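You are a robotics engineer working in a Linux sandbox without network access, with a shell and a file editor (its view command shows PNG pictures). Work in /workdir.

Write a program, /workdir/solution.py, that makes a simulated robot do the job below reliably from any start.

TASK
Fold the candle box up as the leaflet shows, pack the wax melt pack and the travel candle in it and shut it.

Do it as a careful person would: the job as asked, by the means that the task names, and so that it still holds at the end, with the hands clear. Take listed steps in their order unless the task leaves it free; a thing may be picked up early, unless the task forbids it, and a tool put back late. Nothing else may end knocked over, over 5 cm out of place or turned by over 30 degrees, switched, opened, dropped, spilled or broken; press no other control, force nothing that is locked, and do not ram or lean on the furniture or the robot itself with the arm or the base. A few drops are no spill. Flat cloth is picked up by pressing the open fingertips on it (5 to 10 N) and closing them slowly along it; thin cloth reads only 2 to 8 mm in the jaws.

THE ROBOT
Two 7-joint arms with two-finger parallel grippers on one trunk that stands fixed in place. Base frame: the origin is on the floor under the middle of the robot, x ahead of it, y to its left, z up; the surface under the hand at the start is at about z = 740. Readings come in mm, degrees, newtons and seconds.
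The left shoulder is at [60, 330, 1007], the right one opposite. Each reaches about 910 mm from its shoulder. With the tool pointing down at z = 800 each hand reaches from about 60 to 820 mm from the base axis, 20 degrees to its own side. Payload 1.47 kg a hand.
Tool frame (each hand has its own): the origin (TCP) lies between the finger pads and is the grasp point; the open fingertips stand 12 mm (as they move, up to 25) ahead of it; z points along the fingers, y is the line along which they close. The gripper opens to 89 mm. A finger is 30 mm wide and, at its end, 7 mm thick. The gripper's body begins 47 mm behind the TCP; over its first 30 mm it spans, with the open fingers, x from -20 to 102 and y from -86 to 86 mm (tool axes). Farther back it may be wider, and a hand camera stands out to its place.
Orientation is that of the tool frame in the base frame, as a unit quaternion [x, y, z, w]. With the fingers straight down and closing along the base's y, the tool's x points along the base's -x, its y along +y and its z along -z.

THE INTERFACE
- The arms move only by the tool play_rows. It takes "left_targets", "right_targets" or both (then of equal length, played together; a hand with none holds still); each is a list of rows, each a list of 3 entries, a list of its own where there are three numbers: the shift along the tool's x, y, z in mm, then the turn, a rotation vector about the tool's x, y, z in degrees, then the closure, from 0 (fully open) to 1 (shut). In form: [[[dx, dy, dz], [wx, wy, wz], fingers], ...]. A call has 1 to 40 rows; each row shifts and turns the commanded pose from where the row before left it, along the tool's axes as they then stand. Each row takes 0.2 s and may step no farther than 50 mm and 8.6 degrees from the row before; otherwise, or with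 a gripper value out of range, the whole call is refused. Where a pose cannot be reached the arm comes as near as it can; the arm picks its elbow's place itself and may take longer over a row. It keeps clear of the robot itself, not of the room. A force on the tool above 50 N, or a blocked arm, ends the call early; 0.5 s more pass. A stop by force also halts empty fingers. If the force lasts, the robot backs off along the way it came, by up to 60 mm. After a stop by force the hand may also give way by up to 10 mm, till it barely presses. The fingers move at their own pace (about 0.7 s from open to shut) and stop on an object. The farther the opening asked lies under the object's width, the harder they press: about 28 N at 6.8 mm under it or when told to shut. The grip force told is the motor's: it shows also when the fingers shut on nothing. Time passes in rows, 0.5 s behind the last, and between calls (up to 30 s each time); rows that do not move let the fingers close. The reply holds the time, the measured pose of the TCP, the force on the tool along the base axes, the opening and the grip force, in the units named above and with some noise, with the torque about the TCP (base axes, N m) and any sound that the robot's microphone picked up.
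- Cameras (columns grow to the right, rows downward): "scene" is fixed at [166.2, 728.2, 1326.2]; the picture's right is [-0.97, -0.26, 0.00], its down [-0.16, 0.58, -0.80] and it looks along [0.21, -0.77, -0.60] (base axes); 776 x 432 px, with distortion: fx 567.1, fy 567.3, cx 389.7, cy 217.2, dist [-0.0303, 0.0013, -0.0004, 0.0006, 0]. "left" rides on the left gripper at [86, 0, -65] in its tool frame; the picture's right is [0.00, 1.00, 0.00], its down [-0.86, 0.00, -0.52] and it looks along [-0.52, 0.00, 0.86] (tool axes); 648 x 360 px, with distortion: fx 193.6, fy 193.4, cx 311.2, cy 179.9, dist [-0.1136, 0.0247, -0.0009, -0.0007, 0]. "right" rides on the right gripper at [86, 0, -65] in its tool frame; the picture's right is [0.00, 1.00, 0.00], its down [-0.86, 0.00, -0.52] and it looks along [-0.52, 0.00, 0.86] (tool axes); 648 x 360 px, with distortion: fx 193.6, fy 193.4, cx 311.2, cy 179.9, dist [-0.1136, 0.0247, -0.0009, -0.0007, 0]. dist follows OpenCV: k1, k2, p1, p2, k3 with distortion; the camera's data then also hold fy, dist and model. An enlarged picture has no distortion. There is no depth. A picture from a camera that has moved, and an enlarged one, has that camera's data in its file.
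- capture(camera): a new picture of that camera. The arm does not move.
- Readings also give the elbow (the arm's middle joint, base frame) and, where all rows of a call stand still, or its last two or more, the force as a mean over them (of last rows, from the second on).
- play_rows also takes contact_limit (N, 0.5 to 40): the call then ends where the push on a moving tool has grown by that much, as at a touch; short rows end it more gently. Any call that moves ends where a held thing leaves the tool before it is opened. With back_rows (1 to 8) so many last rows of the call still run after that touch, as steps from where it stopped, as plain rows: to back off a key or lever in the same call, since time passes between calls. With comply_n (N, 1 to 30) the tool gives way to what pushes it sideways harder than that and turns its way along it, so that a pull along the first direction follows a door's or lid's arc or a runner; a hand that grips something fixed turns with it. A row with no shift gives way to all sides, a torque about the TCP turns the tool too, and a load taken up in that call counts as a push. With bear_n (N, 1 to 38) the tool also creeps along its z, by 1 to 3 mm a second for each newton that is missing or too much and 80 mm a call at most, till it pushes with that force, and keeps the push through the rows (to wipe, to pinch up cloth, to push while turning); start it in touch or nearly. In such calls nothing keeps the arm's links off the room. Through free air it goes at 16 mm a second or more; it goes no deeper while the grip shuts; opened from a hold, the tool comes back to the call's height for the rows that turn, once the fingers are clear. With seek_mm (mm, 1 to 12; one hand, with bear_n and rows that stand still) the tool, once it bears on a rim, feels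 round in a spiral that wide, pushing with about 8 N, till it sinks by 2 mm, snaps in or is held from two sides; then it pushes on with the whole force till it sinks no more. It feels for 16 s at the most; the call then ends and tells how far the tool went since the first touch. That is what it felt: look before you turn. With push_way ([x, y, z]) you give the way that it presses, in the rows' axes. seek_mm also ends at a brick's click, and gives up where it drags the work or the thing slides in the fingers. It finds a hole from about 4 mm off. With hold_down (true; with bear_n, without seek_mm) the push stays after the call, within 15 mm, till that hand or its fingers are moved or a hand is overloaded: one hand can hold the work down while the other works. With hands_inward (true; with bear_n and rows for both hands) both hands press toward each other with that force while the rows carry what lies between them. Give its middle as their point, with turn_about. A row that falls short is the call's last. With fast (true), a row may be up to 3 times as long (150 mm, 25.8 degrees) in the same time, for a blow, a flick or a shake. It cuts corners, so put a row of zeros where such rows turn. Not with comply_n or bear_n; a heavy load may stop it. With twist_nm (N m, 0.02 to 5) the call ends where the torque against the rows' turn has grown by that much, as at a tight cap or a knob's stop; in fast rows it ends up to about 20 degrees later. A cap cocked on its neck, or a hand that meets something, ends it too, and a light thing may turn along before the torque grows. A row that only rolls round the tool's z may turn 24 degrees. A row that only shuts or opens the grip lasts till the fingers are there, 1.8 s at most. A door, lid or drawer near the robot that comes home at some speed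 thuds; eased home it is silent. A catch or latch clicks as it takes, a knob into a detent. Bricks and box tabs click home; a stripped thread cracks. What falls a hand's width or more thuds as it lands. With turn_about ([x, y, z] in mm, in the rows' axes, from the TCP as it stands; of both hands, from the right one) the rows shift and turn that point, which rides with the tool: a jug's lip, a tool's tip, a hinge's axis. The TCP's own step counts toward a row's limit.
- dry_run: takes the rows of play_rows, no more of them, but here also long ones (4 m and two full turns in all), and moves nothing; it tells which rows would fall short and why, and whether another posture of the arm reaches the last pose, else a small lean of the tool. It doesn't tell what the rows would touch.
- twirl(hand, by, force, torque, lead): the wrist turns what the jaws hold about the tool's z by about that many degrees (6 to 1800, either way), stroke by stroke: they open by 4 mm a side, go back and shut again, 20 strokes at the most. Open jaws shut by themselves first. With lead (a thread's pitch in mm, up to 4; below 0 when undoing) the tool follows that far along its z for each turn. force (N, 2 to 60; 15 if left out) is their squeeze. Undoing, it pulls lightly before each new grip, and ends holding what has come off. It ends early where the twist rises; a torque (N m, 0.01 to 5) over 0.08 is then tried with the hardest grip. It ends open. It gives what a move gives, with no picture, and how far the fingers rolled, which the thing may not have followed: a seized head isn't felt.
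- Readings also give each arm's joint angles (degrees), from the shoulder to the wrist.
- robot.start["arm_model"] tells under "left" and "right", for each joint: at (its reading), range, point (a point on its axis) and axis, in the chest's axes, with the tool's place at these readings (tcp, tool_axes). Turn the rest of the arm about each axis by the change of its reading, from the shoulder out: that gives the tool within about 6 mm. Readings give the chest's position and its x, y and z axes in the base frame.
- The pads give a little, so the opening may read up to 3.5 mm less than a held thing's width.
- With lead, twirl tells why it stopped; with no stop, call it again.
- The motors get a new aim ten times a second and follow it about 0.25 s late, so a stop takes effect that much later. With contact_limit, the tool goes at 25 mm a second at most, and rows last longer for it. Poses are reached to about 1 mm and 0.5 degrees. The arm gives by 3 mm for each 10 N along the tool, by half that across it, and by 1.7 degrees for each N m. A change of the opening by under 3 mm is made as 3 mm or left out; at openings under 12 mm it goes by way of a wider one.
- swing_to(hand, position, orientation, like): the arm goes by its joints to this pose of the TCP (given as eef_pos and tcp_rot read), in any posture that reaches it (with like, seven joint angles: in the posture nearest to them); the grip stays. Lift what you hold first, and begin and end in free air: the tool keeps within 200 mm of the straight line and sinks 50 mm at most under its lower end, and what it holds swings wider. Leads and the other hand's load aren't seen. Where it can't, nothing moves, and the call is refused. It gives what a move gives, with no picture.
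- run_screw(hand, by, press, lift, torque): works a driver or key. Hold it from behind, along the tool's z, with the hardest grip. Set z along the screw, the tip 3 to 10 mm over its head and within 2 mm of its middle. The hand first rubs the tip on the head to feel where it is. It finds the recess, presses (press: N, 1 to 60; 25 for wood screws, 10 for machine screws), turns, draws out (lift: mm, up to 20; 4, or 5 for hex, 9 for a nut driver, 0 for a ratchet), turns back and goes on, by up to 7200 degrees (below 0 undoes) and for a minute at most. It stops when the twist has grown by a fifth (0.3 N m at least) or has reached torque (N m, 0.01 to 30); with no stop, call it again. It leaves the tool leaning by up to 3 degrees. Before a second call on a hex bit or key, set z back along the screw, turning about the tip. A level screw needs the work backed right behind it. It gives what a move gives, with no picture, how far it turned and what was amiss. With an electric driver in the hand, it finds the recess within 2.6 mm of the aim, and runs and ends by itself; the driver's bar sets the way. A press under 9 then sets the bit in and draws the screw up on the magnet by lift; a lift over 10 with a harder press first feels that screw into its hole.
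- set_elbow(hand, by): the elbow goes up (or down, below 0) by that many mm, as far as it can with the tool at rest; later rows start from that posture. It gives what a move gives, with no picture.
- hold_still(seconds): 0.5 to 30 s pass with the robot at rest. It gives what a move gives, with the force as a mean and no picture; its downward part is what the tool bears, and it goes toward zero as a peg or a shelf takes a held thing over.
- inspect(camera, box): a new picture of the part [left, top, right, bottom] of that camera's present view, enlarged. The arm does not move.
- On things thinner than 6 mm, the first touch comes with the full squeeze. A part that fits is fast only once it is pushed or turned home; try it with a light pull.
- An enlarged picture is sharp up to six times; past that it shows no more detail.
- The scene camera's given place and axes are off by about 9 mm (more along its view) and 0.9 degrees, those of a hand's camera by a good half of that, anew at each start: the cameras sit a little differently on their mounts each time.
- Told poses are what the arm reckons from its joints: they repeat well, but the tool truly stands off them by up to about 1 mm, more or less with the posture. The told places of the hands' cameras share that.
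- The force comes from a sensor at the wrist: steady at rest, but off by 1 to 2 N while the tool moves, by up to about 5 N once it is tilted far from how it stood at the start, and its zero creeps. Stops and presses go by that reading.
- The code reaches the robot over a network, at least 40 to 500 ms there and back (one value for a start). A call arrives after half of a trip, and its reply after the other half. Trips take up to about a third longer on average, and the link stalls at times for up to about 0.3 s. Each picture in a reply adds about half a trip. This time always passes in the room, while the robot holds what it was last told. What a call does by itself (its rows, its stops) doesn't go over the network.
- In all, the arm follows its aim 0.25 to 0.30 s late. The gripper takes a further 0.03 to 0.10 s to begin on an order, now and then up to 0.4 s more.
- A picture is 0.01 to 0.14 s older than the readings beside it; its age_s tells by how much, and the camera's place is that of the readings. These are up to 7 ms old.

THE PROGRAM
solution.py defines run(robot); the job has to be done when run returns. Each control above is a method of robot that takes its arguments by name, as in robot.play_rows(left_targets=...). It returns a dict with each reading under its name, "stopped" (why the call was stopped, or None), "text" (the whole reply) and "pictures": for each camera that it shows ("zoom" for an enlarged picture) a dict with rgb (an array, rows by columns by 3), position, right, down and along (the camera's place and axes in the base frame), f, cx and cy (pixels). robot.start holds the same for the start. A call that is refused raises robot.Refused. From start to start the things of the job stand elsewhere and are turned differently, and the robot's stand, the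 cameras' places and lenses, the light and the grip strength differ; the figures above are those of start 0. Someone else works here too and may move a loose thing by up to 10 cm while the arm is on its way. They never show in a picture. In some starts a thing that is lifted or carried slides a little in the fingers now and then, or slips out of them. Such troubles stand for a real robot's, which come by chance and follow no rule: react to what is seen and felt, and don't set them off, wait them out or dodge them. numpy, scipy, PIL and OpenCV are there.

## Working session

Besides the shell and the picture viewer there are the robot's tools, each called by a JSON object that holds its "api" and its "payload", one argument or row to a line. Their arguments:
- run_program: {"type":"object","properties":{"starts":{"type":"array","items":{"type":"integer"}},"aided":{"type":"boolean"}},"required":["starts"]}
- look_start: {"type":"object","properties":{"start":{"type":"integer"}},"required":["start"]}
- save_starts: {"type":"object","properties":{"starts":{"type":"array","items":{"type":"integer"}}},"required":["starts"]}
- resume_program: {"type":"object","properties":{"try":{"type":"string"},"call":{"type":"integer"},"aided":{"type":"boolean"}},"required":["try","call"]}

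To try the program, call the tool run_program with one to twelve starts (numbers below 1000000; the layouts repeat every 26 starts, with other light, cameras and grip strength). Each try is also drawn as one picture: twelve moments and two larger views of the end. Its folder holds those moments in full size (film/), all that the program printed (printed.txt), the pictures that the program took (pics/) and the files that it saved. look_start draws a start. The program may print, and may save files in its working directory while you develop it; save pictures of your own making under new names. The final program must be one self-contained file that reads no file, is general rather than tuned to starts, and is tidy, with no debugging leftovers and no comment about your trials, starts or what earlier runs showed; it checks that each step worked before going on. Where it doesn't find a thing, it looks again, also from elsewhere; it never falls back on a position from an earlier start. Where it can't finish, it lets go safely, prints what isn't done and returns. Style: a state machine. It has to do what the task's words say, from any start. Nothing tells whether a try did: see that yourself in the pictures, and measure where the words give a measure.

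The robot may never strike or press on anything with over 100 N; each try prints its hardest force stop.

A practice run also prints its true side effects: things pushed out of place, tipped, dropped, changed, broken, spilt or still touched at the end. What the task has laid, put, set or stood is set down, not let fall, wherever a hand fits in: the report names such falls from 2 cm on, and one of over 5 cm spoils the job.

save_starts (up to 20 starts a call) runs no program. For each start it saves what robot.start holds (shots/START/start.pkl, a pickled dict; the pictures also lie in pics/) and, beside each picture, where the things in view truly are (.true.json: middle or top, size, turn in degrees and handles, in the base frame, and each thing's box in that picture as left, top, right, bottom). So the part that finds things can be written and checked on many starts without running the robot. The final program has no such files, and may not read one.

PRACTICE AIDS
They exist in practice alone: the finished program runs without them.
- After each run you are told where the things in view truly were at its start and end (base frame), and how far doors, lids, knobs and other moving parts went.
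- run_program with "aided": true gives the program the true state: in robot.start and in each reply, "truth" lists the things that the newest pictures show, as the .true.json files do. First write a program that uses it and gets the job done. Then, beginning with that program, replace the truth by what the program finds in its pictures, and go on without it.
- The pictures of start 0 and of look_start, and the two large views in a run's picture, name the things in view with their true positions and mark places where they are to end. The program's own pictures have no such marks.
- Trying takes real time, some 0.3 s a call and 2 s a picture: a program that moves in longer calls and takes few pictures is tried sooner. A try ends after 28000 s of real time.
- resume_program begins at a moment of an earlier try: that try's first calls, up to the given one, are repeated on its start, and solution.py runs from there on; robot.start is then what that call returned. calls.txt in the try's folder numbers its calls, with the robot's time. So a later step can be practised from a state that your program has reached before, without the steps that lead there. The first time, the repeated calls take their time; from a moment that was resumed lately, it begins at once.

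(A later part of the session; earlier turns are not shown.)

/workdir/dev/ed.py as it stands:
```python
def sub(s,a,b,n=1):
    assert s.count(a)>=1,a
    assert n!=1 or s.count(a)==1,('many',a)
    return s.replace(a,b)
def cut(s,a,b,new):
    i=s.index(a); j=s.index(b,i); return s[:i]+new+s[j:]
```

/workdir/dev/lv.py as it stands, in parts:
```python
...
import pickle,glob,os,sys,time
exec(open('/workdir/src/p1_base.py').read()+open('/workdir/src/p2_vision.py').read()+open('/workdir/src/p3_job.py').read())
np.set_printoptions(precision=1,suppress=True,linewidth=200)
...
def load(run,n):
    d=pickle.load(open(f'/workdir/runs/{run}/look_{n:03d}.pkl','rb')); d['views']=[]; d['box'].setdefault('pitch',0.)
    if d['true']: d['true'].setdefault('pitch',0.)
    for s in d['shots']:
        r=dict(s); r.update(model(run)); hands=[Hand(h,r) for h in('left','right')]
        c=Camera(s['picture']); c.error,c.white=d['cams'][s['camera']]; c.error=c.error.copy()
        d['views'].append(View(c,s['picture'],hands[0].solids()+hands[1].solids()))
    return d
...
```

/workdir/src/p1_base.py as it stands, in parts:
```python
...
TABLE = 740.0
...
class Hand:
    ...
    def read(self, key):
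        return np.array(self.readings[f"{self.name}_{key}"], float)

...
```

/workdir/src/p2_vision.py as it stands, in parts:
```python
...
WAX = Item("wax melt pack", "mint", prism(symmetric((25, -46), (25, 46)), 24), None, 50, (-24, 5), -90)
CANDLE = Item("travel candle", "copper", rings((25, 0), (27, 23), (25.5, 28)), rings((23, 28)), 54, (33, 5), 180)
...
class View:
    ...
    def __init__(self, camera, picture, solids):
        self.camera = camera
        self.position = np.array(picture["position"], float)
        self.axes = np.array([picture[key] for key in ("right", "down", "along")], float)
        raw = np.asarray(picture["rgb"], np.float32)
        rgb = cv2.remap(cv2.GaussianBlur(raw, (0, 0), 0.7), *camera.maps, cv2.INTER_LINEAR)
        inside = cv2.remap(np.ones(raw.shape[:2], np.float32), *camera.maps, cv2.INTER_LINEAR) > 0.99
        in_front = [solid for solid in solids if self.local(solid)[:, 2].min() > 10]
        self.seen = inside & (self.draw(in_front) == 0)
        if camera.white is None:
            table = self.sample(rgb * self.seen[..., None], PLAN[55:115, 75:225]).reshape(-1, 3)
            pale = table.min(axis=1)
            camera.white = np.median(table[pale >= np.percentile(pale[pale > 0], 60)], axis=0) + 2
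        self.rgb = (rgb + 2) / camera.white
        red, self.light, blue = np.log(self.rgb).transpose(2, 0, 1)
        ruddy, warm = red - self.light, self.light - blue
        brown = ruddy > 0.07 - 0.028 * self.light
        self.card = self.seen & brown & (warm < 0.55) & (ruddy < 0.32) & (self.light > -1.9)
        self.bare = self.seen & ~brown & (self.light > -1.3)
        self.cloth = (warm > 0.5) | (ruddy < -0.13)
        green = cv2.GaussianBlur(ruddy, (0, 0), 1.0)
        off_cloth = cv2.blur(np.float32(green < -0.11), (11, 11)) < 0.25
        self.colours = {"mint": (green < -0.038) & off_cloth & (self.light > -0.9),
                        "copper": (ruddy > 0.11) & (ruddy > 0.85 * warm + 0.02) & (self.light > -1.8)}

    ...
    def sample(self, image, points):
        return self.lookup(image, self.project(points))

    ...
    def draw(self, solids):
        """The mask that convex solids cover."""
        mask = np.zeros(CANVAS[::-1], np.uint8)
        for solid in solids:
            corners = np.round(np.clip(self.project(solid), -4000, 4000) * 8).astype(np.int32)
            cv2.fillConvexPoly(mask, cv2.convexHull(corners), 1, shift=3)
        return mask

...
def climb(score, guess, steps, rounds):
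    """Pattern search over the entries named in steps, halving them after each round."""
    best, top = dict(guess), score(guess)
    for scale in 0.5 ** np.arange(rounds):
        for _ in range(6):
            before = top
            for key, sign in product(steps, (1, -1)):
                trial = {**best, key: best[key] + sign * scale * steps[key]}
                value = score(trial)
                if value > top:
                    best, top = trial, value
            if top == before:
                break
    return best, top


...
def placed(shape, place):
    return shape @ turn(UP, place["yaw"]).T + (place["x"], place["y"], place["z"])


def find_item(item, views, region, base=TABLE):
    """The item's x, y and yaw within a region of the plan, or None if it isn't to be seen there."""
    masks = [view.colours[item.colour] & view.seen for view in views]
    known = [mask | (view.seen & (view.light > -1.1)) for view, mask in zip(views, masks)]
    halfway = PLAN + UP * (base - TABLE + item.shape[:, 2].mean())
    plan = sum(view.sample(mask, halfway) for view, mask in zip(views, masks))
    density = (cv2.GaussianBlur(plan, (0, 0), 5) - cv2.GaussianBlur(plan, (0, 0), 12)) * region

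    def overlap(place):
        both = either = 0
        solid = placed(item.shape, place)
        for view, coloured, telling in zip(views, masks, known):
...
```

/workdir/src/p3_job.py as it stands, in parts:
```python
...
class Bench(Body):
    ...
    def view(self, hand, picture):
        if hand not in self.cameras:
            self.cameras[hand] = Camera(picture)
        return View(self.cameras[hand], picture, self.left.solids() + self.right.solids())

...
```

View /tmp/sheet.png

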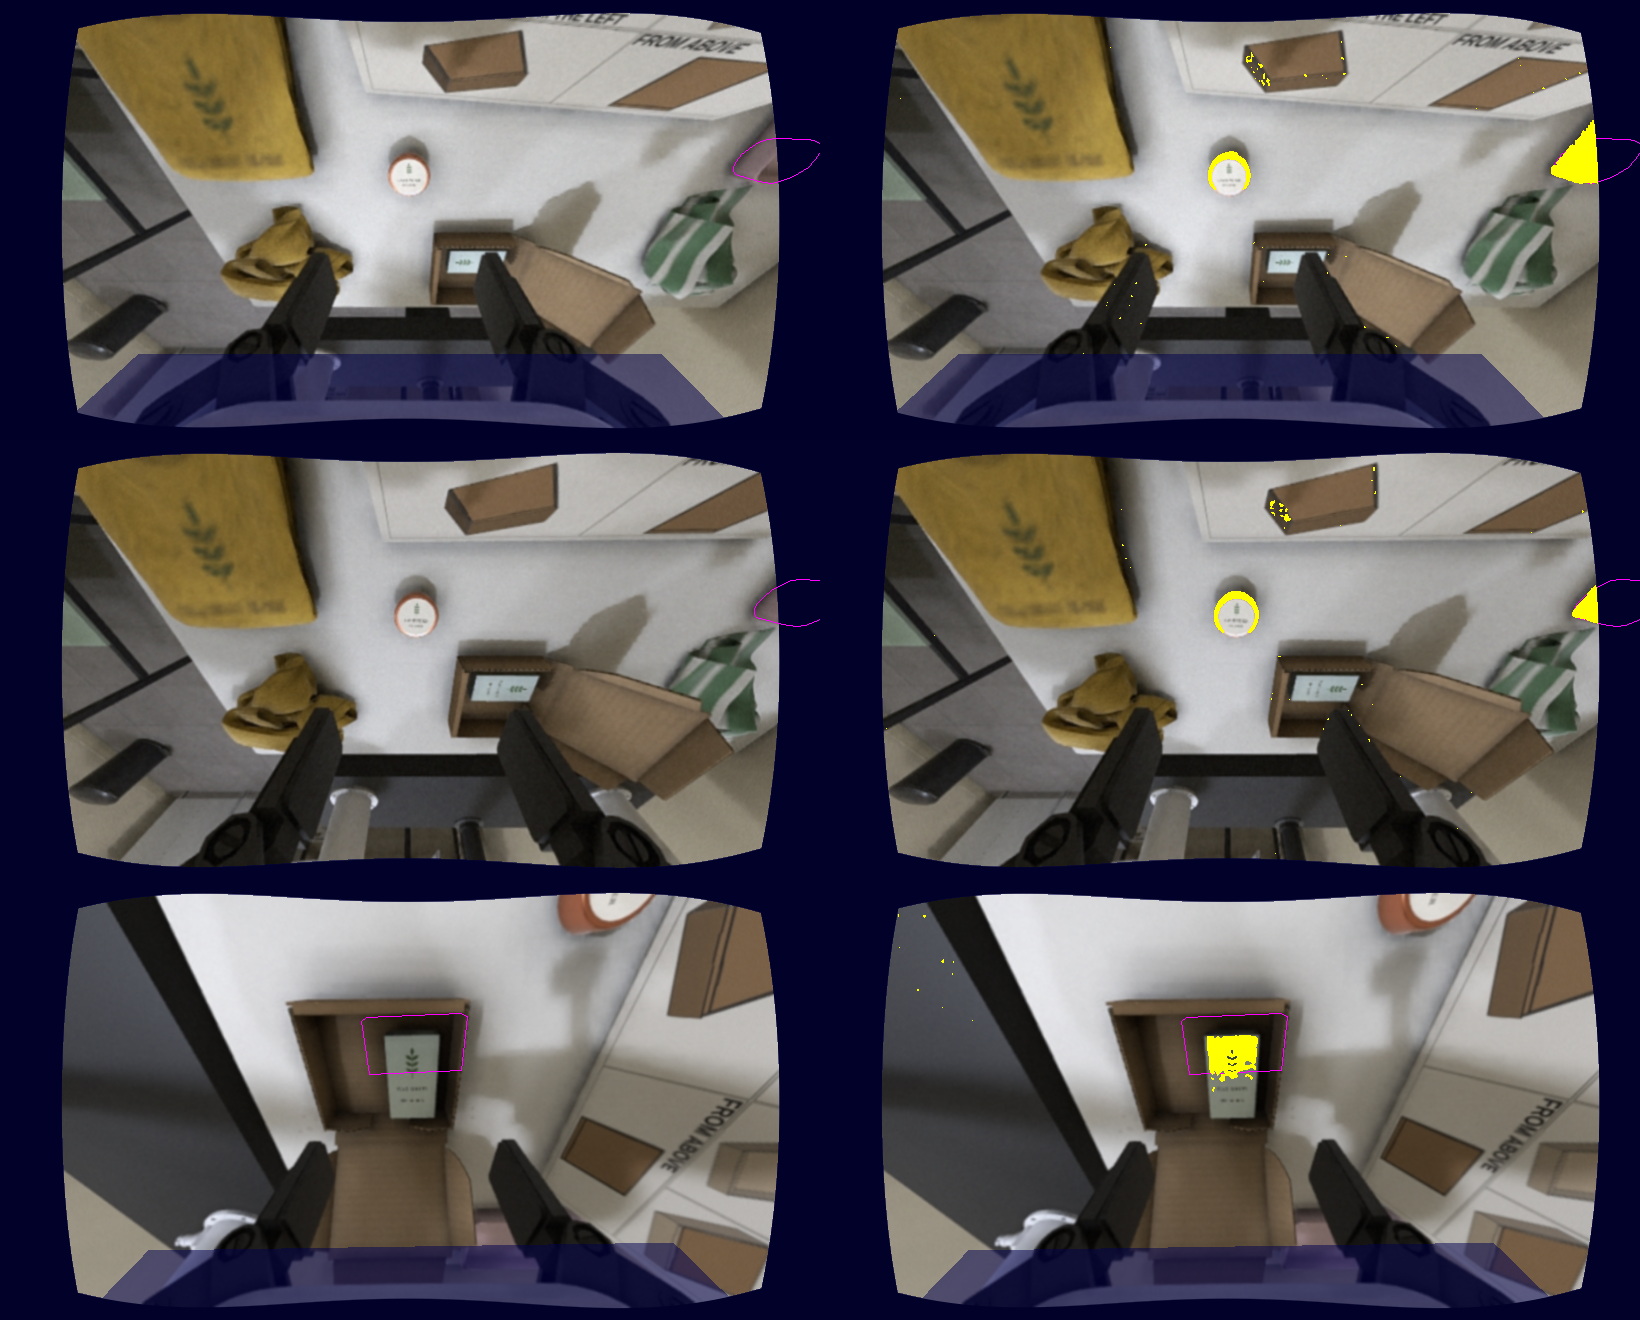

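```bash
cd /workdir; cat > /tmp/e1.py <<'E'
exec(open('/workdir/dev/ed.py').read())
p='/workdir/src/p2_vision.py'; s=open(p).read()
s=sub(s,'''        self.colours = {"mint": (green < -0.038) & off_cloth & (self.light > -0.9),
                        "copper": (ruddy > 0.11) & (ruddy > 0.85 * warm + 0.02) & (self.light > -1.8)}''',
'''        shade = np.clip(-0.3 - self.light, 0, 1)
        self.colours = {"mint": (green < 0.04 * shade - 0.038) & off_cloth & (self.light > -1.3),
                        "copper": (ruddy > np.maximum(0.11, 0.85 * warm + 0.02)) & (warm > 0.04) & (self.light > -1.8)}''')
s=sub(s,"known = [mask | (view.seen & (view.light > -1.1)) for","known = [mask | view.card | (view.seen & (view.light > -1.1)) for")
s=sub(s,'''        if value > top:
            best, top = place, value
    return best
''','''        corners = placed(item.shape, place)[None]
        if value > top and max(view.sample(view.seen, corners).mean() for view in views) > 0.8:
            best, top = place, value
    return best
''')
open(p,'w').write(s)
E
cp src/p2_vision.py /tmp/p2_old.py; python /tmp/e1.py
cat > dev/items.py <<'E'
"items.py RUNGLOB... : find_item errors over stored looks of the packing states"
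import sys; sys.path.insert(0,'/workdir/dev')
from lv import *
if os.environ.get('OLD'): exec(open('/tmp/p2_old.py').read())
import lv; lv.View=View
for g in sys.argv[1:]:
  for d in sorted(glob.glob('/workdir/runs/'+g)):
    run=os.path.basename(d); st=pickle.load(open(sorted(glob.glob(d+'/state_*.pkl'))[1],'rb')); out=[]
    for f in sorted(glob.glob(d+'/look_*.pkl')):
        n=int(f[-7:-4])
        if n==2:
            L=load(run,2); views=load(run,1)['views']+L['views']
            for v in views: v.camera.error=st['cams']['left' if v is views[0] or v is views[2] else 'right'][0]
            todo=[WAX,CANDLE]
        elif n>22:
            raw=pickle.load(open(f,'rb'))
            if not raw['state'].startswith('pack') or len(raw['shots'])!=1: continue
            L=load(run,n); views=L['views']; todo=[WAX if 'wax' in L['state'] else CANDLE]
        else: continue
        for item in todo:
            t=L['truth'].get(item.name)
            if not t: continue
            inside=np.hypot(t['centre'][0]-L['box']['x'],t['centre'][1]-L['box']['y'])<60
            p=find_item(item,views,st['region'],TABLE+2.6*inside)
            out.append('%d%s%s'%(n,item.name[0].upper() if inside else item.name[0],'NONE' if not p else '%.1f'%np.hypot(p['x']-t['centre'][0],p['y']-t['centre'][1])+('/%.0f'%((p['yaw']-t['yaw']+90)%180-90) if item is WAX else '')))
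    print(run,*out,flush=True)
E
(python dev/items.py '063_*' '062_*' > /tmp/new.txt 2>&1 &  OLD=1 python dev/items.py '063_*' '062_*' > /tmp/old.txt 2>&1; wait); cat /tmp/old.txt; echo; cat /tmp/new.txt
```

```text
Traceback (most recent call last):
  File "/workdir/dev/items.py", line 23, in <module>
    inside=np.hypot(t['centre'][0]-L['box']['x'],t['centre'][1]-L['box']['y'])<60
                                   ~~~~~~~~^^^^^
KeyError: 'x'

Traceback (most recent call last):
  File "/workdir/dev/items.py", line 23, in <module>
    inside=np.hypot(t['centre'][0]-L['box']['x'],t['centre'][1]-L['box']['y'])<60
                                   ~~~~~~~~^^^^^
KeyError: 'x'
```

```bash
cd /workdir; sed -i "s/inside=np.hypot/inside=n>2 and np.hypot/" dev/items.py; (python dev/items.py '063_*' '062_*' > /tmp/new.txt 2>&1 &  OLD=1 python dev/items.py '063_*' '062_*' > /tmp/old.txt 2>&1; wait); cut -c1-230 /tmp/old.txt; echo; cut -c1-230 /tmp/new.txt
```

```text
063_start27 2w1.0/-1 2t0.9 27w0.6/1 28w0.4/-1 29w0.7/0 31W1.1/1 33t0.8 34t0.7 35t0.6 40t0.4 41t1.1 42t1.2
063_start32 2w0.8/0 2t1.7 26w0.7/0 27w1.8/-2 28w0.5/-1 30W2.7/-0 32t474.4 34t2.3 35t0.8 36t1.3
063_start35 2w0.8/0 2t2.4 27w0.4/-0 28w0.8/-0 29w1.0/0 31W4.7/1 33t2.0 34t1.4 35t1.5 40t1.3 41t0.9 42t1.1
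063_start36 2w1.0/1 2t0.6 27w0.5/0 28w0.0/-1 29w1.1/-1 31W2.2/2 33t1.4 34t1.4 35t1.5 40t1.0 41t1.0 42t1.4
063_start37 2w1.3/-0 2t0.7 27w0.7/0 28w1.3/1 29w1.6/0 31W3.1/2 33t471.3
063_start38 2w0.7/0 2t0.8 28w1.8/2 29w1.8/1 30w1.7/0 32W10.0/-24 34t0.9 35t1.8 36t1.3 41t1.2 42t1.3 43t0.6
063_start39 2w1.6/0 2t1.1 29w1.1/-1 30w1.1/-1 31w1.8/0 33W5.4/2 35t1.3 36t0.8 37t1.6 42t0.9 43t1.2 44t1.4
063_start40 2w0.6/0 2t1.4 26w1.0/0 27w0.8/-0 28w2.2/-0 30w1.5/-0 31w1.8/0 32w1.6/-0 34W1.5/0 36t1.6 37t1.4 38t1.0 40T1.1
063_start44 2w1.1/0 2t1.5
063_start45 2w0.7/0 2t0.2 26w0.5/-0 27w1.8/-0 28w2.0/-2 30W35.6/-88
063_start48 2w2.0/0 2t2.2 26w1.0/-0 27w1.0/-0 28w1.2/-0 30W3.2/0 32t498.7 34t2.2
063_start50 2w1.1/-0 2t3.2 27w0.6/-0 28w0.6/-0 29w0.2/0 31W2.3/0 33t3.0 34t3.0 35t2.9 38T1.3
062_start26 2w0.8/-0 2t1.2 26w0.5/1 27w1.0/-0 28w0.7/-2 29W6.2/1 31t1.2 32t1.4 33t1.2 34T1.9
062_start33 2w0.8/0 2t1.2 26w2.0/0 27w1.0/0 28w0.6/1 29W4.8/2 31t2.0 32t1.5 33t1.7 34T2.4
062_start34 2w0.6/0 2t0.6 26w0.5/1 27w0.5/1 28w1.8/0 29W2.0/0 31t1.7 32t2.3 33t3.1 34T2.3
062_start35 2w0.8/-0 2t2.5 26w1.1/0 27w1.1/0 28w1.4/1 30W48.7/-17 31W22.4/28 32W8.5/4
062_start39 2w1.8/0 2t1.2
062_start42 2w0.6/0 2t2.2 26w0.6/0 27w0.6/1 28w1.0/1 29W1.6/-0 31t0.2 32t0.6 33t0.5 34T0.2
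062_start43 2w0.8/1 2t2.8 26w2.0/0 27w2.2/0 28w2.0/0 29W1.5/-1 31t1.2 32t1.7 33t2.0 34T1.3
062_start46 2w0.8/0 2t0.4 26w1.1/-3 27w0.8/-2 28w2.4/-5 29W1.4/-1 31t1.8 32t1.6 33t1.5 34T2.3

063_start27 2w1.0/-1 2t0.9 27w0.6/1 28w0.6/0 29w0.5/-0 31W0.8/1 33t0.8 34t0.7 35t0.6 40t0.4 41t1.1 42t1.2
063_start32 2w0.9/-1 2t1.6 26w1.4/-0 27w1.8/0 28w1.2/-0 30W2.0/-1 32t1.2 34tNONE 35t0.8 36t0.9
063_start35 2w0.8/0 2t2.7 27w1.0/0 28w1.1/0 29w1.3/-0 31W3.6/2 33t2.0 34t1.4 35t1.2 40t2.0 41t0.9 42t1.1
063_start36 2w0.7/0 2t0.5 27w0.8/-1 28w0.6/-1 29w1.6/0 31W3.2/3 33t1.4 34t1.4 35t1.5 40t0.7 41t1.0 42t1.4
063_start37 2w1.2/0 2t0.7 27w0.8/0 28w1.3/1 29w1.8/1 31W1.5/1 33t1.3
063_start38 2w0.6/0 2t0.8 28w1.8/2 29w1.8/1 30w1.8/1 32W8.2/10 34t0.9 35t1.2 36t1.1 41t1.2 42t1.1 43t0.6
063_start39 2w1.3/0 2t1.1 29w0.6/-2 30w1.1/-1 31w0.8/0 33W3.5/2 35t1.3 36t1.2 37t1.6 42t0.9 43t1.2 44t1.2
063_start40 2w0.6/0 2t1.4 26w1.0/0 27w1.1/-0 28w2.2/-1 30w1.6/-1 31w1.8/-0 32w2.0/-0 34W1.5/0 36t1.6 37t1.4 38t1.0 40T1.1
063_start44 2w1.5/-0 2t2.1
063_start45 2w0.7/0 2t0.2 26w1.6/-0 27w2.2/0 28w2.2/-1 30W13.3/3
063_start48 2w2.5/-0 2t2.2 26w1.0/-0 27w1.2/-0 28w1.1/-1 30W2.5/0 32t1.2 34tNONE
063_start50 2w1.1/-0 2t3.2 27w0.6/-0 28w1.1/-0 29w0.6/-0 31W2.5/-0 33t3.0 34t3.0 35t2.9 38T1.3
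062_start26 2w1.3/-0 2t0.9 26w1.4/1 27w1.6/-2 28w1.8/-1 29W1.8/0 31t0.6 32t1.4 33t1.0 34T1.9
062_start33 2w0.8/0 2t1.2 26w1.4/1 27w1.4/-1 28w0.8/0 29W2.0/1 31t2.0 32t1.5 33t1.7 34T2.4
062_start34 2w0.5/-0 2t0.5 26w1.1/1 27w1.6/0 28w1.1/0 29W2.0/1 31t1.7 32t2.1 33t3.1 34T2.3
062_start35 2w1.0/0 2t2.5 26w1.8/-0 27w1.8/0 28w1.3/0 30WNONE 31W8.0/-1 32W10.0/11
062_start39 2w1.3/0 2t1.2
062_start42 2w1.5/-0 2t2.2 26w1.3/-0 27w1.3/-1 28w1.8/0 29W1.2/0 31t0.2 32t0.5 33t0.5 34T0.2
062_start43 2w1.6/0 2t3.1 26w2.2/-0 27w3.5/-1 28w3.4/-0 29W1.2/-1 31t1.2 32t1.5 33t2.0 34T1.3
062_start46 2w0.7/0 2t0.4 26w2.1/1 27w3.2/2 28w2.1/1 29W2.9/-1 31t1.8 32t1.6 33t1.5 34T2.3
```

```bash
cd /workdir; cat > /tmp/mv.py <<'E'
import sys; sys.path.insert(0,'/workdir/dev')
from lv import *
for a in sys.argv[1:]:
    run,n=a.split(':'); L=load(run,int(n)); t=L['truth'][WAX.name]; v=L['views'][0]
    red,light,blue=np.log(v.rgb).transpose(2,0,1); g=cv2.GaussianBlur(red-light,(0,0),1.); w=cv2.GaussianBlur(light-blue,(0,0),1.)
    so=placed(WAX.shape,dict(x=t['centre'][0],y=t['centre'][1],z=t['centre'][2]-12,yaw=t['yaw']))
    top=cv2.erode(v.draw([so[4:]]),np.ones((7,7)))>0; ring=(v.draw([1.8*so-.8*so.mean(0)])>0)&(cv2.dilate(v.draw([so]),np.ones((7,7)))==0)
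    P=lambda x:np.percentile(x,[3,25,50,75,97]).round(2).tolist()
    print(a,'top light',P(light[top]),'g',P(g[top]),'g-w/2',P((g-w/2)[top]),'| ring light',P(light[ring]),'g',P(g[ring]),'g-w/2',P((g-w/2)[ring]))
E
python /tmp/mv.py 063_start45:30 063_start38:32 063_start39:33 062_start26:29 062_start43:27 062_start46:27 063_start45:28 063_start38:30 063_start32:28
```

```text
063_start45:30 top light [-0.76, -0.47, -0.43, -0.41, -0.39] g [-0.09, -0.05, -0.04, -0.03, -0.02] g-w/2 [-0.18, -0.09, -0.09, -0.08, -0.08] | ring light [-3.13, -1.73, -1.28, -0.96, -0.47] g [0.01, 0.18, 0.2, 0.22, 0.31] g-w/2 [-0.0, 0.03, 0.04, 0.05, 0.1]
063_start38:32 top light [-0.57, -0.37, -0.22, -0.1, -0.04] g [-0.07, -0.06, -0.05, -0.03, -0.02] g-w/2 [-0.13, -0.07, -0.06, -0.05, -0.05] | ring light [-2.53, -1.34, -0.94, -0.53, -0.11] g [0.01, 0.14, 0.18, 0.22, 0.28] g-w/2 [0.02, 0.04, 0.06, 0.07, 0.08]
063_start39:33 top light [-0.22, -0.03, 0.14, 0.22, 0.25] g [-0.14, -0.09, -0.08, -0.06, -0.04] g-w/2 [-0.19, -0.08, -0.07, -0.07, -0.06] | ring light [-2.44, -1.13, -0.7, -0.35, 0.07] g [-0.01, 0.14, 0.17, 0.2, 0.3] g-w/2 [0.0, 0.03, 0.05, 0.06, 0.09]
062_start26:29 top light [-0.37, -0.19, -0.02, 0.05, 0.08] g [-0.08, -0.08, -0.07, -0.06, -0.03] g-w/2 [-0.13, -0.06, -0.06, -0.06, -0.06] | ring light [-2.38, -1.18, -0.78, -0.52, -0.09] g [0.0, 0.15, 0.17, 0.2, 0.26] g-w/2 [0.01, 0.04, 0.05, 0.06, 0.07]
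062_start43:27 top light [-0.38, -0.19, 0.01, 0.02, 0.03] g [-0.12, -0.09, -0.09, -0.08, -0.06] g-w/2 [-0.14, -0.09, -0.08, -0.08, -0.07] | ring light [-0.77, -0.21, -0.09, -0.04, 0.05] g [-0.02, -0.01, -0.01, -0.0, 0.03] g-w/2 [-0.02, -0.01, -0.01, -0.0, -0.0]
062_start46:27 top light [-0.79, -0.54, -0.52, -0.5, -0.45] g [-0.07, -0.05, -0.04, -0.03, -0.02] g-w/2 [-0.15, -0.1, -0.09, -0.08, -0.07] | ring light [-1.1, -0.79, -0.44, -0.27, -0.1] g [-0.14, -0.0, 0.01, 0.03, 0.07] g-w/2 [-0.23, -0.01, -0.0, 0.0, 0.01]
063_start45:28 top light [-0.58, -0.47, -0.39, -0.24, -0.04] g [-0.12, -0.07, -0.06, -0.05, -0.04] g-w/2 [-0.17, -0.08, -0.08, -0.07, -0.06] | ring light [-1.32, -0.78, -0.69, -0.26, -0.01] g [-0.01, 0.01, 0.04, 0.05, 0.19] g-w/2 [-0.02, -0.01, -0.0, 0.0, 0.04]
063_start38:30 top light [-0.55, -0.35, -0.01, 0.0, 0.02] g [-0.08, -0.07, -0.07, -0.05, -0.02] g-w/2 [-0.13, -0.06, -0.06, -0.05, -0.05] | ring light [-0.84, -0.54, -0.15, -0.03, 0.06] g [0.01, 0.01, 0.02, 0.05, 0.08] g-w/2 [0.0, 0.01, 0.02, 0.02, 0.02]
063_start32:28 top light [-0.55, -0.32, -0.09, -0.06, -0.04] g [-0.17, -0.1, -0.09, -0.08, -0.06] g-w/2 [-0.21, -0.08, -0.08, -0.07, -0.07] | ring light [-0.94, -0.57, -0.25, -0.17, -0.13] g [-0.02, -0.01, -0.0, 0.02, 0.05] g-w/2 [-0.02, -0.01, -0.0, -0.0, 0.01]
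```

```bash
cd /workdir; cat > /tmp/e1.py <<'E'
exec(open('/workdir/dev/ed.py').read())
p='/workdir/src/p2_vision.py'; s=open(p).read()
s=cut(s,'        green = cv2.GaussianBlur(ruddy','                        "copper"','''        green = cv2.GaussianBlur(warm / 2 - ruddy, (0, 0), 1.0)
        off_cloth = cv2.blur(np.float32(self.cloth), (11, 11)) < 0.25
        self.colours = {"mint": (green > 0.035) & off_cloth & (self.light > -1.3),
''')
open(p,'w').write(s)
E
cat dev/ed.py; python /tmp/e1.py; sed -n '/self.cloth =/,/def local/p' src/p2_vision.py; (python dev/items.py '063_*' > /tmp/new.txt 2>&1 &  python dev/items.py '062_*' '054_*' > /tmp/new2.txt 2>&1; wait); cut -c1-230 /tmp/new.txt /tmp/new2.txt | sed -E 's/ [0-9]+t[0-9.]+//g'
```

```text
def sub(s,a,b,n=1):
    assert s.count(a)>=1,a
    assert n!=1 or s.count(a)==1,('many',a)
    return s.replace(a,b)
def cut(s,a,b,new):
    i=s.index(a); j=s.index(b,i); return s[:i]+new+s[j:]
        self.cloth = (warm > 0.5) | (ruddy < -0.13)
        green = cv2.GaussianBlur(warm / 2 - ruddy, (0, 0), 1.0)
        off_cloth = cv2.blur(np.float32(self.cloth), (11, 11)) < 0.25
        self.colours = {"mint": (green > 0.035) & off_cloth & (self.light > -1.3),
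                        "copper": (ruddy > np.maximum(0.11, 0.85 * warm + 0.02)) & (warm > 0.04) & (self.light > -1.8)}

    def local(self, points):
063_start27 2w0.9/-1 27w0.8/-1 28w0.6/-1 29w1.3/-1 31W1.5/0
063_start32 2w1.5/-0 26w0.9/0 27w0.8/-0 28w1.1/1 30W1.2/0 34tNONE
063_start35 2w1.1/0 27w1.9/-1 28w2.0/0 29w2.0/0 31W2.2/0
063_start36 2w1.0/-1 27w0.8/0 28w0.5/0 29w0.2/0 31W1.6/0
063_start37 2w0.4/0 27w1.3/0 28w1.0/-0 29w1.3/0 31W0.2/-0
063_start38 2w1.1/0 28w2.1/-1 29w1.9/-0 30w1.6/1 32W3.7/-1
063_start39 2w1.1/0 29w0.8/1 30w1.1/0 31w1.4/0 33W3.2/0
063_start40 2w1.6/-0 26w1.0/-0 27w1.0/-0 28w2.2/0 30w1.6/-1 31w2.0/-1 32w1.8/-1 34W1.5/0 40T1.1
063_start44 2w2.0/0
063_start45 2w0.4/0 26w0.9/-1 27w0.8/-1 28w0.9/-1 30W1.0/1
063_start48 2w2.6/-0 26w2.2/-0 27w1.0/-1 28w1.8/0 30W2.3/-1 34tNONE
063_start50 2w0.4/0 27w1.6/-2 28w1.8/-0 29w0.9/-1 31W2.3/-0 38T1.3
062_start26 2w0.6/0 26w0.0/1 27w1.4/1 28w0.5/-0 29W1.8/0 34T1.9
062_start33 2w0.2/-0 26w0.2/-0 27w0.2/-1 28w0.0/-0 29W1.8/-1 34T2.4
062_start34 2w0.4/0 26w1.2/0 27w1.1/0 28w0.5/-1 29W1.1/0 34T2.3
062_start35 2w1.1/-0 26w2.1/0 27w2.1/1 28w1.8/0 30WNONE 31W9.0/6 32W5.5/4
062_start39 2w1.2/0
062_start42 2w2.1/1 26w1.1/0 27w0.8/0 28w1.3/0 29W1.2/-0 34T0.2
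062_start43 2w2.5/0 26w2.9/-1 27w3.4/-1 28w2.7/-1 29W1.5/-2 34T1.3
062_start46 2w1.2/0 26w1.1/-2 27w1.4/-1 28w1.6/-1 29W3.0/0 34T2.3
054_start0 2w1.8/0
054_start16 2w3.2/0
054_start19 2w1.6/1
054_start2 2w2.8/1
054_start20 2w1.1/0
054_start5 2w1.4/2
```

```bash
cd /workdir; for n in 50 40; do grep -A38 '== crease_lid' runs/063_start$n/log.txt | sed -n 12,38p | cut -c1-150; done
```

```text
#190 t387 L1440 K w9.7 box[3 -18 46 0 44] 
#191 t389 L1441 K w9.7 box[3 -18 46 0 44] 
#192 t390 L1441 K w9.7 w2.8 box[3 -18 47 0 45] 
#193 t394 L1443 FK F[-1.2 2.3 -2.2]@[20 -64 16] w9.7 K[2.6 -3.3 0.5]@[-88 45 132] w3.2 WT=82 LW=-0 RBE=90 BW=91 box[2 -2 8 0 7] 
#194 t400 L1444 wait F[-2 3.2 -2.4]@[20 -64 16] w9.7 K[2.8 -3.8 0.4]@[-88 45 132] w3.2 box[2 -2 8 0 6] 
#195 t401 L1445 FK w9.7 w2.8 RBE=86 LBE=85 box[3 -4 24 0 20] 
#196 t405 L1453 K F[2 -1.5 -0.8]@[19 -66 17] w9.7 K[-1.1 1.1 0 ]@[-62 76 164] w3.2 LW=94 LID=4 box[1 -3 24 1 20] 
#197 t409 L1455 K w9.7 LW=46 BW=46 box[2 -3 23 0 20] 
#198 t412 L1449 K w9.7 box[2 -4 23 0 20] 
#199 t414 L1449 Kswing w9.7 LID=1 box[2 -3 23 0 20] 
#200 t415 L1449 K w9.7 box[2 -3 23 0 20] 
#201 t418 L1450 K w9.7 box[2 -3 23 0 20] 
#202 t420 L1451 K w9.7 box[2 -3 23 0 20] 
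#203 t421 L1451 K w9.7 w2.8 RW=-0 BW=50 box[2 -3 23 0 20] 
#204 t424 L1453 K F[2.4 0.5 0.1]@[19 -66 17] w9.7 w3.2 RW=96 LID=-2 BW=53 box[1 -4 23 0 20] 
#205 t429 L1455 K w9.7 RW=48 BW=48 box[2 -4 23 0 20] 
#206 t432 L1459 K w9.7 box[2 -3 23 0 20] 
#207 t433 L1460 K w9.7 box[2 -3 23 0 20] 
#208 t434 L1460 K w9.7 w2.8 LID=1 box[2 -3 23 0 20] 
#209 t436 L1462 FK F[0.6 -1.5 0 ]@[19 -61 16] w9.7 K[-0.2 1.7 0 ]@[-1 168 129] w2.8 FL=18 LID=3 box[2 0 1 0 0] 
#210 t439 L1464 F w2.8 WT=79 box[3 3 0 0 0] 
#211 t442 L1466 K w2.8 FL=99 BW=40 LBE=84 RBE=84 box[3 4 22 0 19] 
#212 t445 L1467 wait w2.8 box[3 4 21 0 19] 
#213 t448 L1469 K K[1.2 -0.6 0.8]@[0 147 197] FL=54 LID=1 BW=46 IW=100 box[4 -1 0 0 0] 
#214 t450 L1471 K box[4 -1 0 0 0] 
 loc24 0.91 [-2.2 0.5 -0.1] back 49/46 lid -4/1 flap 72/54
== make_room #216 t450 real1081 
#190 t447 L1441 K w9.4 w2.8 box[2 -19 45 0 45] 
#191 t452 L1443 FK F[-2.2 2.1 -4.4]@[20 -63 16] w9.4 K[1.7 -3.6 -0.2]@[-87 45 132] w3.1 WT=80 IW=100 LW=-0 LID=2 RBE=90 BW=91 box[2 -1 7 0 6] 
#192 t458 L1444 wait F[-1.7 2.6 -3.7]@[20 -64 16] w9.4 K[1.7 -3.2 -0.3]@[-87 45 132] w3.1 box[2 -2 7 0 6] 
#193 t460 L1445 FK w9.4 w2.8 LID=-0 RBE=86 LBE=85 box[3 -4 22 0 20] 
#194 t464 L1453 K F[0.9 -1 -0.9]@[20 -66 16] w9.4 w3.1 LW=95 LID=3 box[1 -4 22 1 20] 
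#195 t468 L1455 K w9.4 LW=48 BW=47 box[2 -4 22 0 20] 
#196 t471 L1449 K w9.4 LID=1 box[2 -4 22 0 20] 
#197 t473 L1449 Kswing w9.4 box[2 -4 22 0 20] 
#198 t475 L1449 K w9.4 box[2 -4 22 0 20] 
#199 t479 L1450 K w9.4 box[2 -4 22 0 20] 
#200 t481 L1451 K w9.4 box[2 -4 22 0 20] 
#201 t482 L1451 K w9.4 w2.8 RW=-0 box[2 -4 22 0 20] 
#202 t486 L1453 K w9.4 w3.1 RW=96 BW=50 box[1 -5 23 0 20] 
#203 t491 L1455 K w9.4 RW=49 BW=49 box[2 -4 22 0 20] 
#204 t494 L1459 K w9.4 LID=-1 box[2 -4 22 0 20] 
#205 t496 L1460 K w9.4 box[2 -4 22 0 20] 
#206 t498 L1460 K w9.4 w2.8 box[2 -4 22 0 20] 
#207 t500 L1462 FK F[0.6 -0.5 -3.7]@[20 -61 16] w9.4 K[-0.5 -1.5 -3.1]@[0 169 130] w2.8 FL=19 LID=3 box[2 0 0 0 0] 
#208 t504 L1464 F w2.8 BW=47 WT=78 box[3 -2 1 0 0] 
#209 t508 L1466 K w2.8 FL=99 BW=40 LBE=83 RBE=84 box[3 5 22 0 20] 
#210 t510 L1467 wait w2.8 box[4 4 22 0 20] 
#211 t515 L1469 K FL=55 LID=0 BW=46 box[2 -3 0 0 0] 
#212 t516 L1471 K box[2 -3 0 0 0] 
 loc24 0.93 [-1.7 0.9 -0.1] back 45/46 lid 1/0 flap 66/55
== pack_wax #214 t516 real1218 
#215 t520 L1558 F box[2 -1 0 0 0] 
#216 t522 L1559 K box[2 -1 0 0 0] 
```

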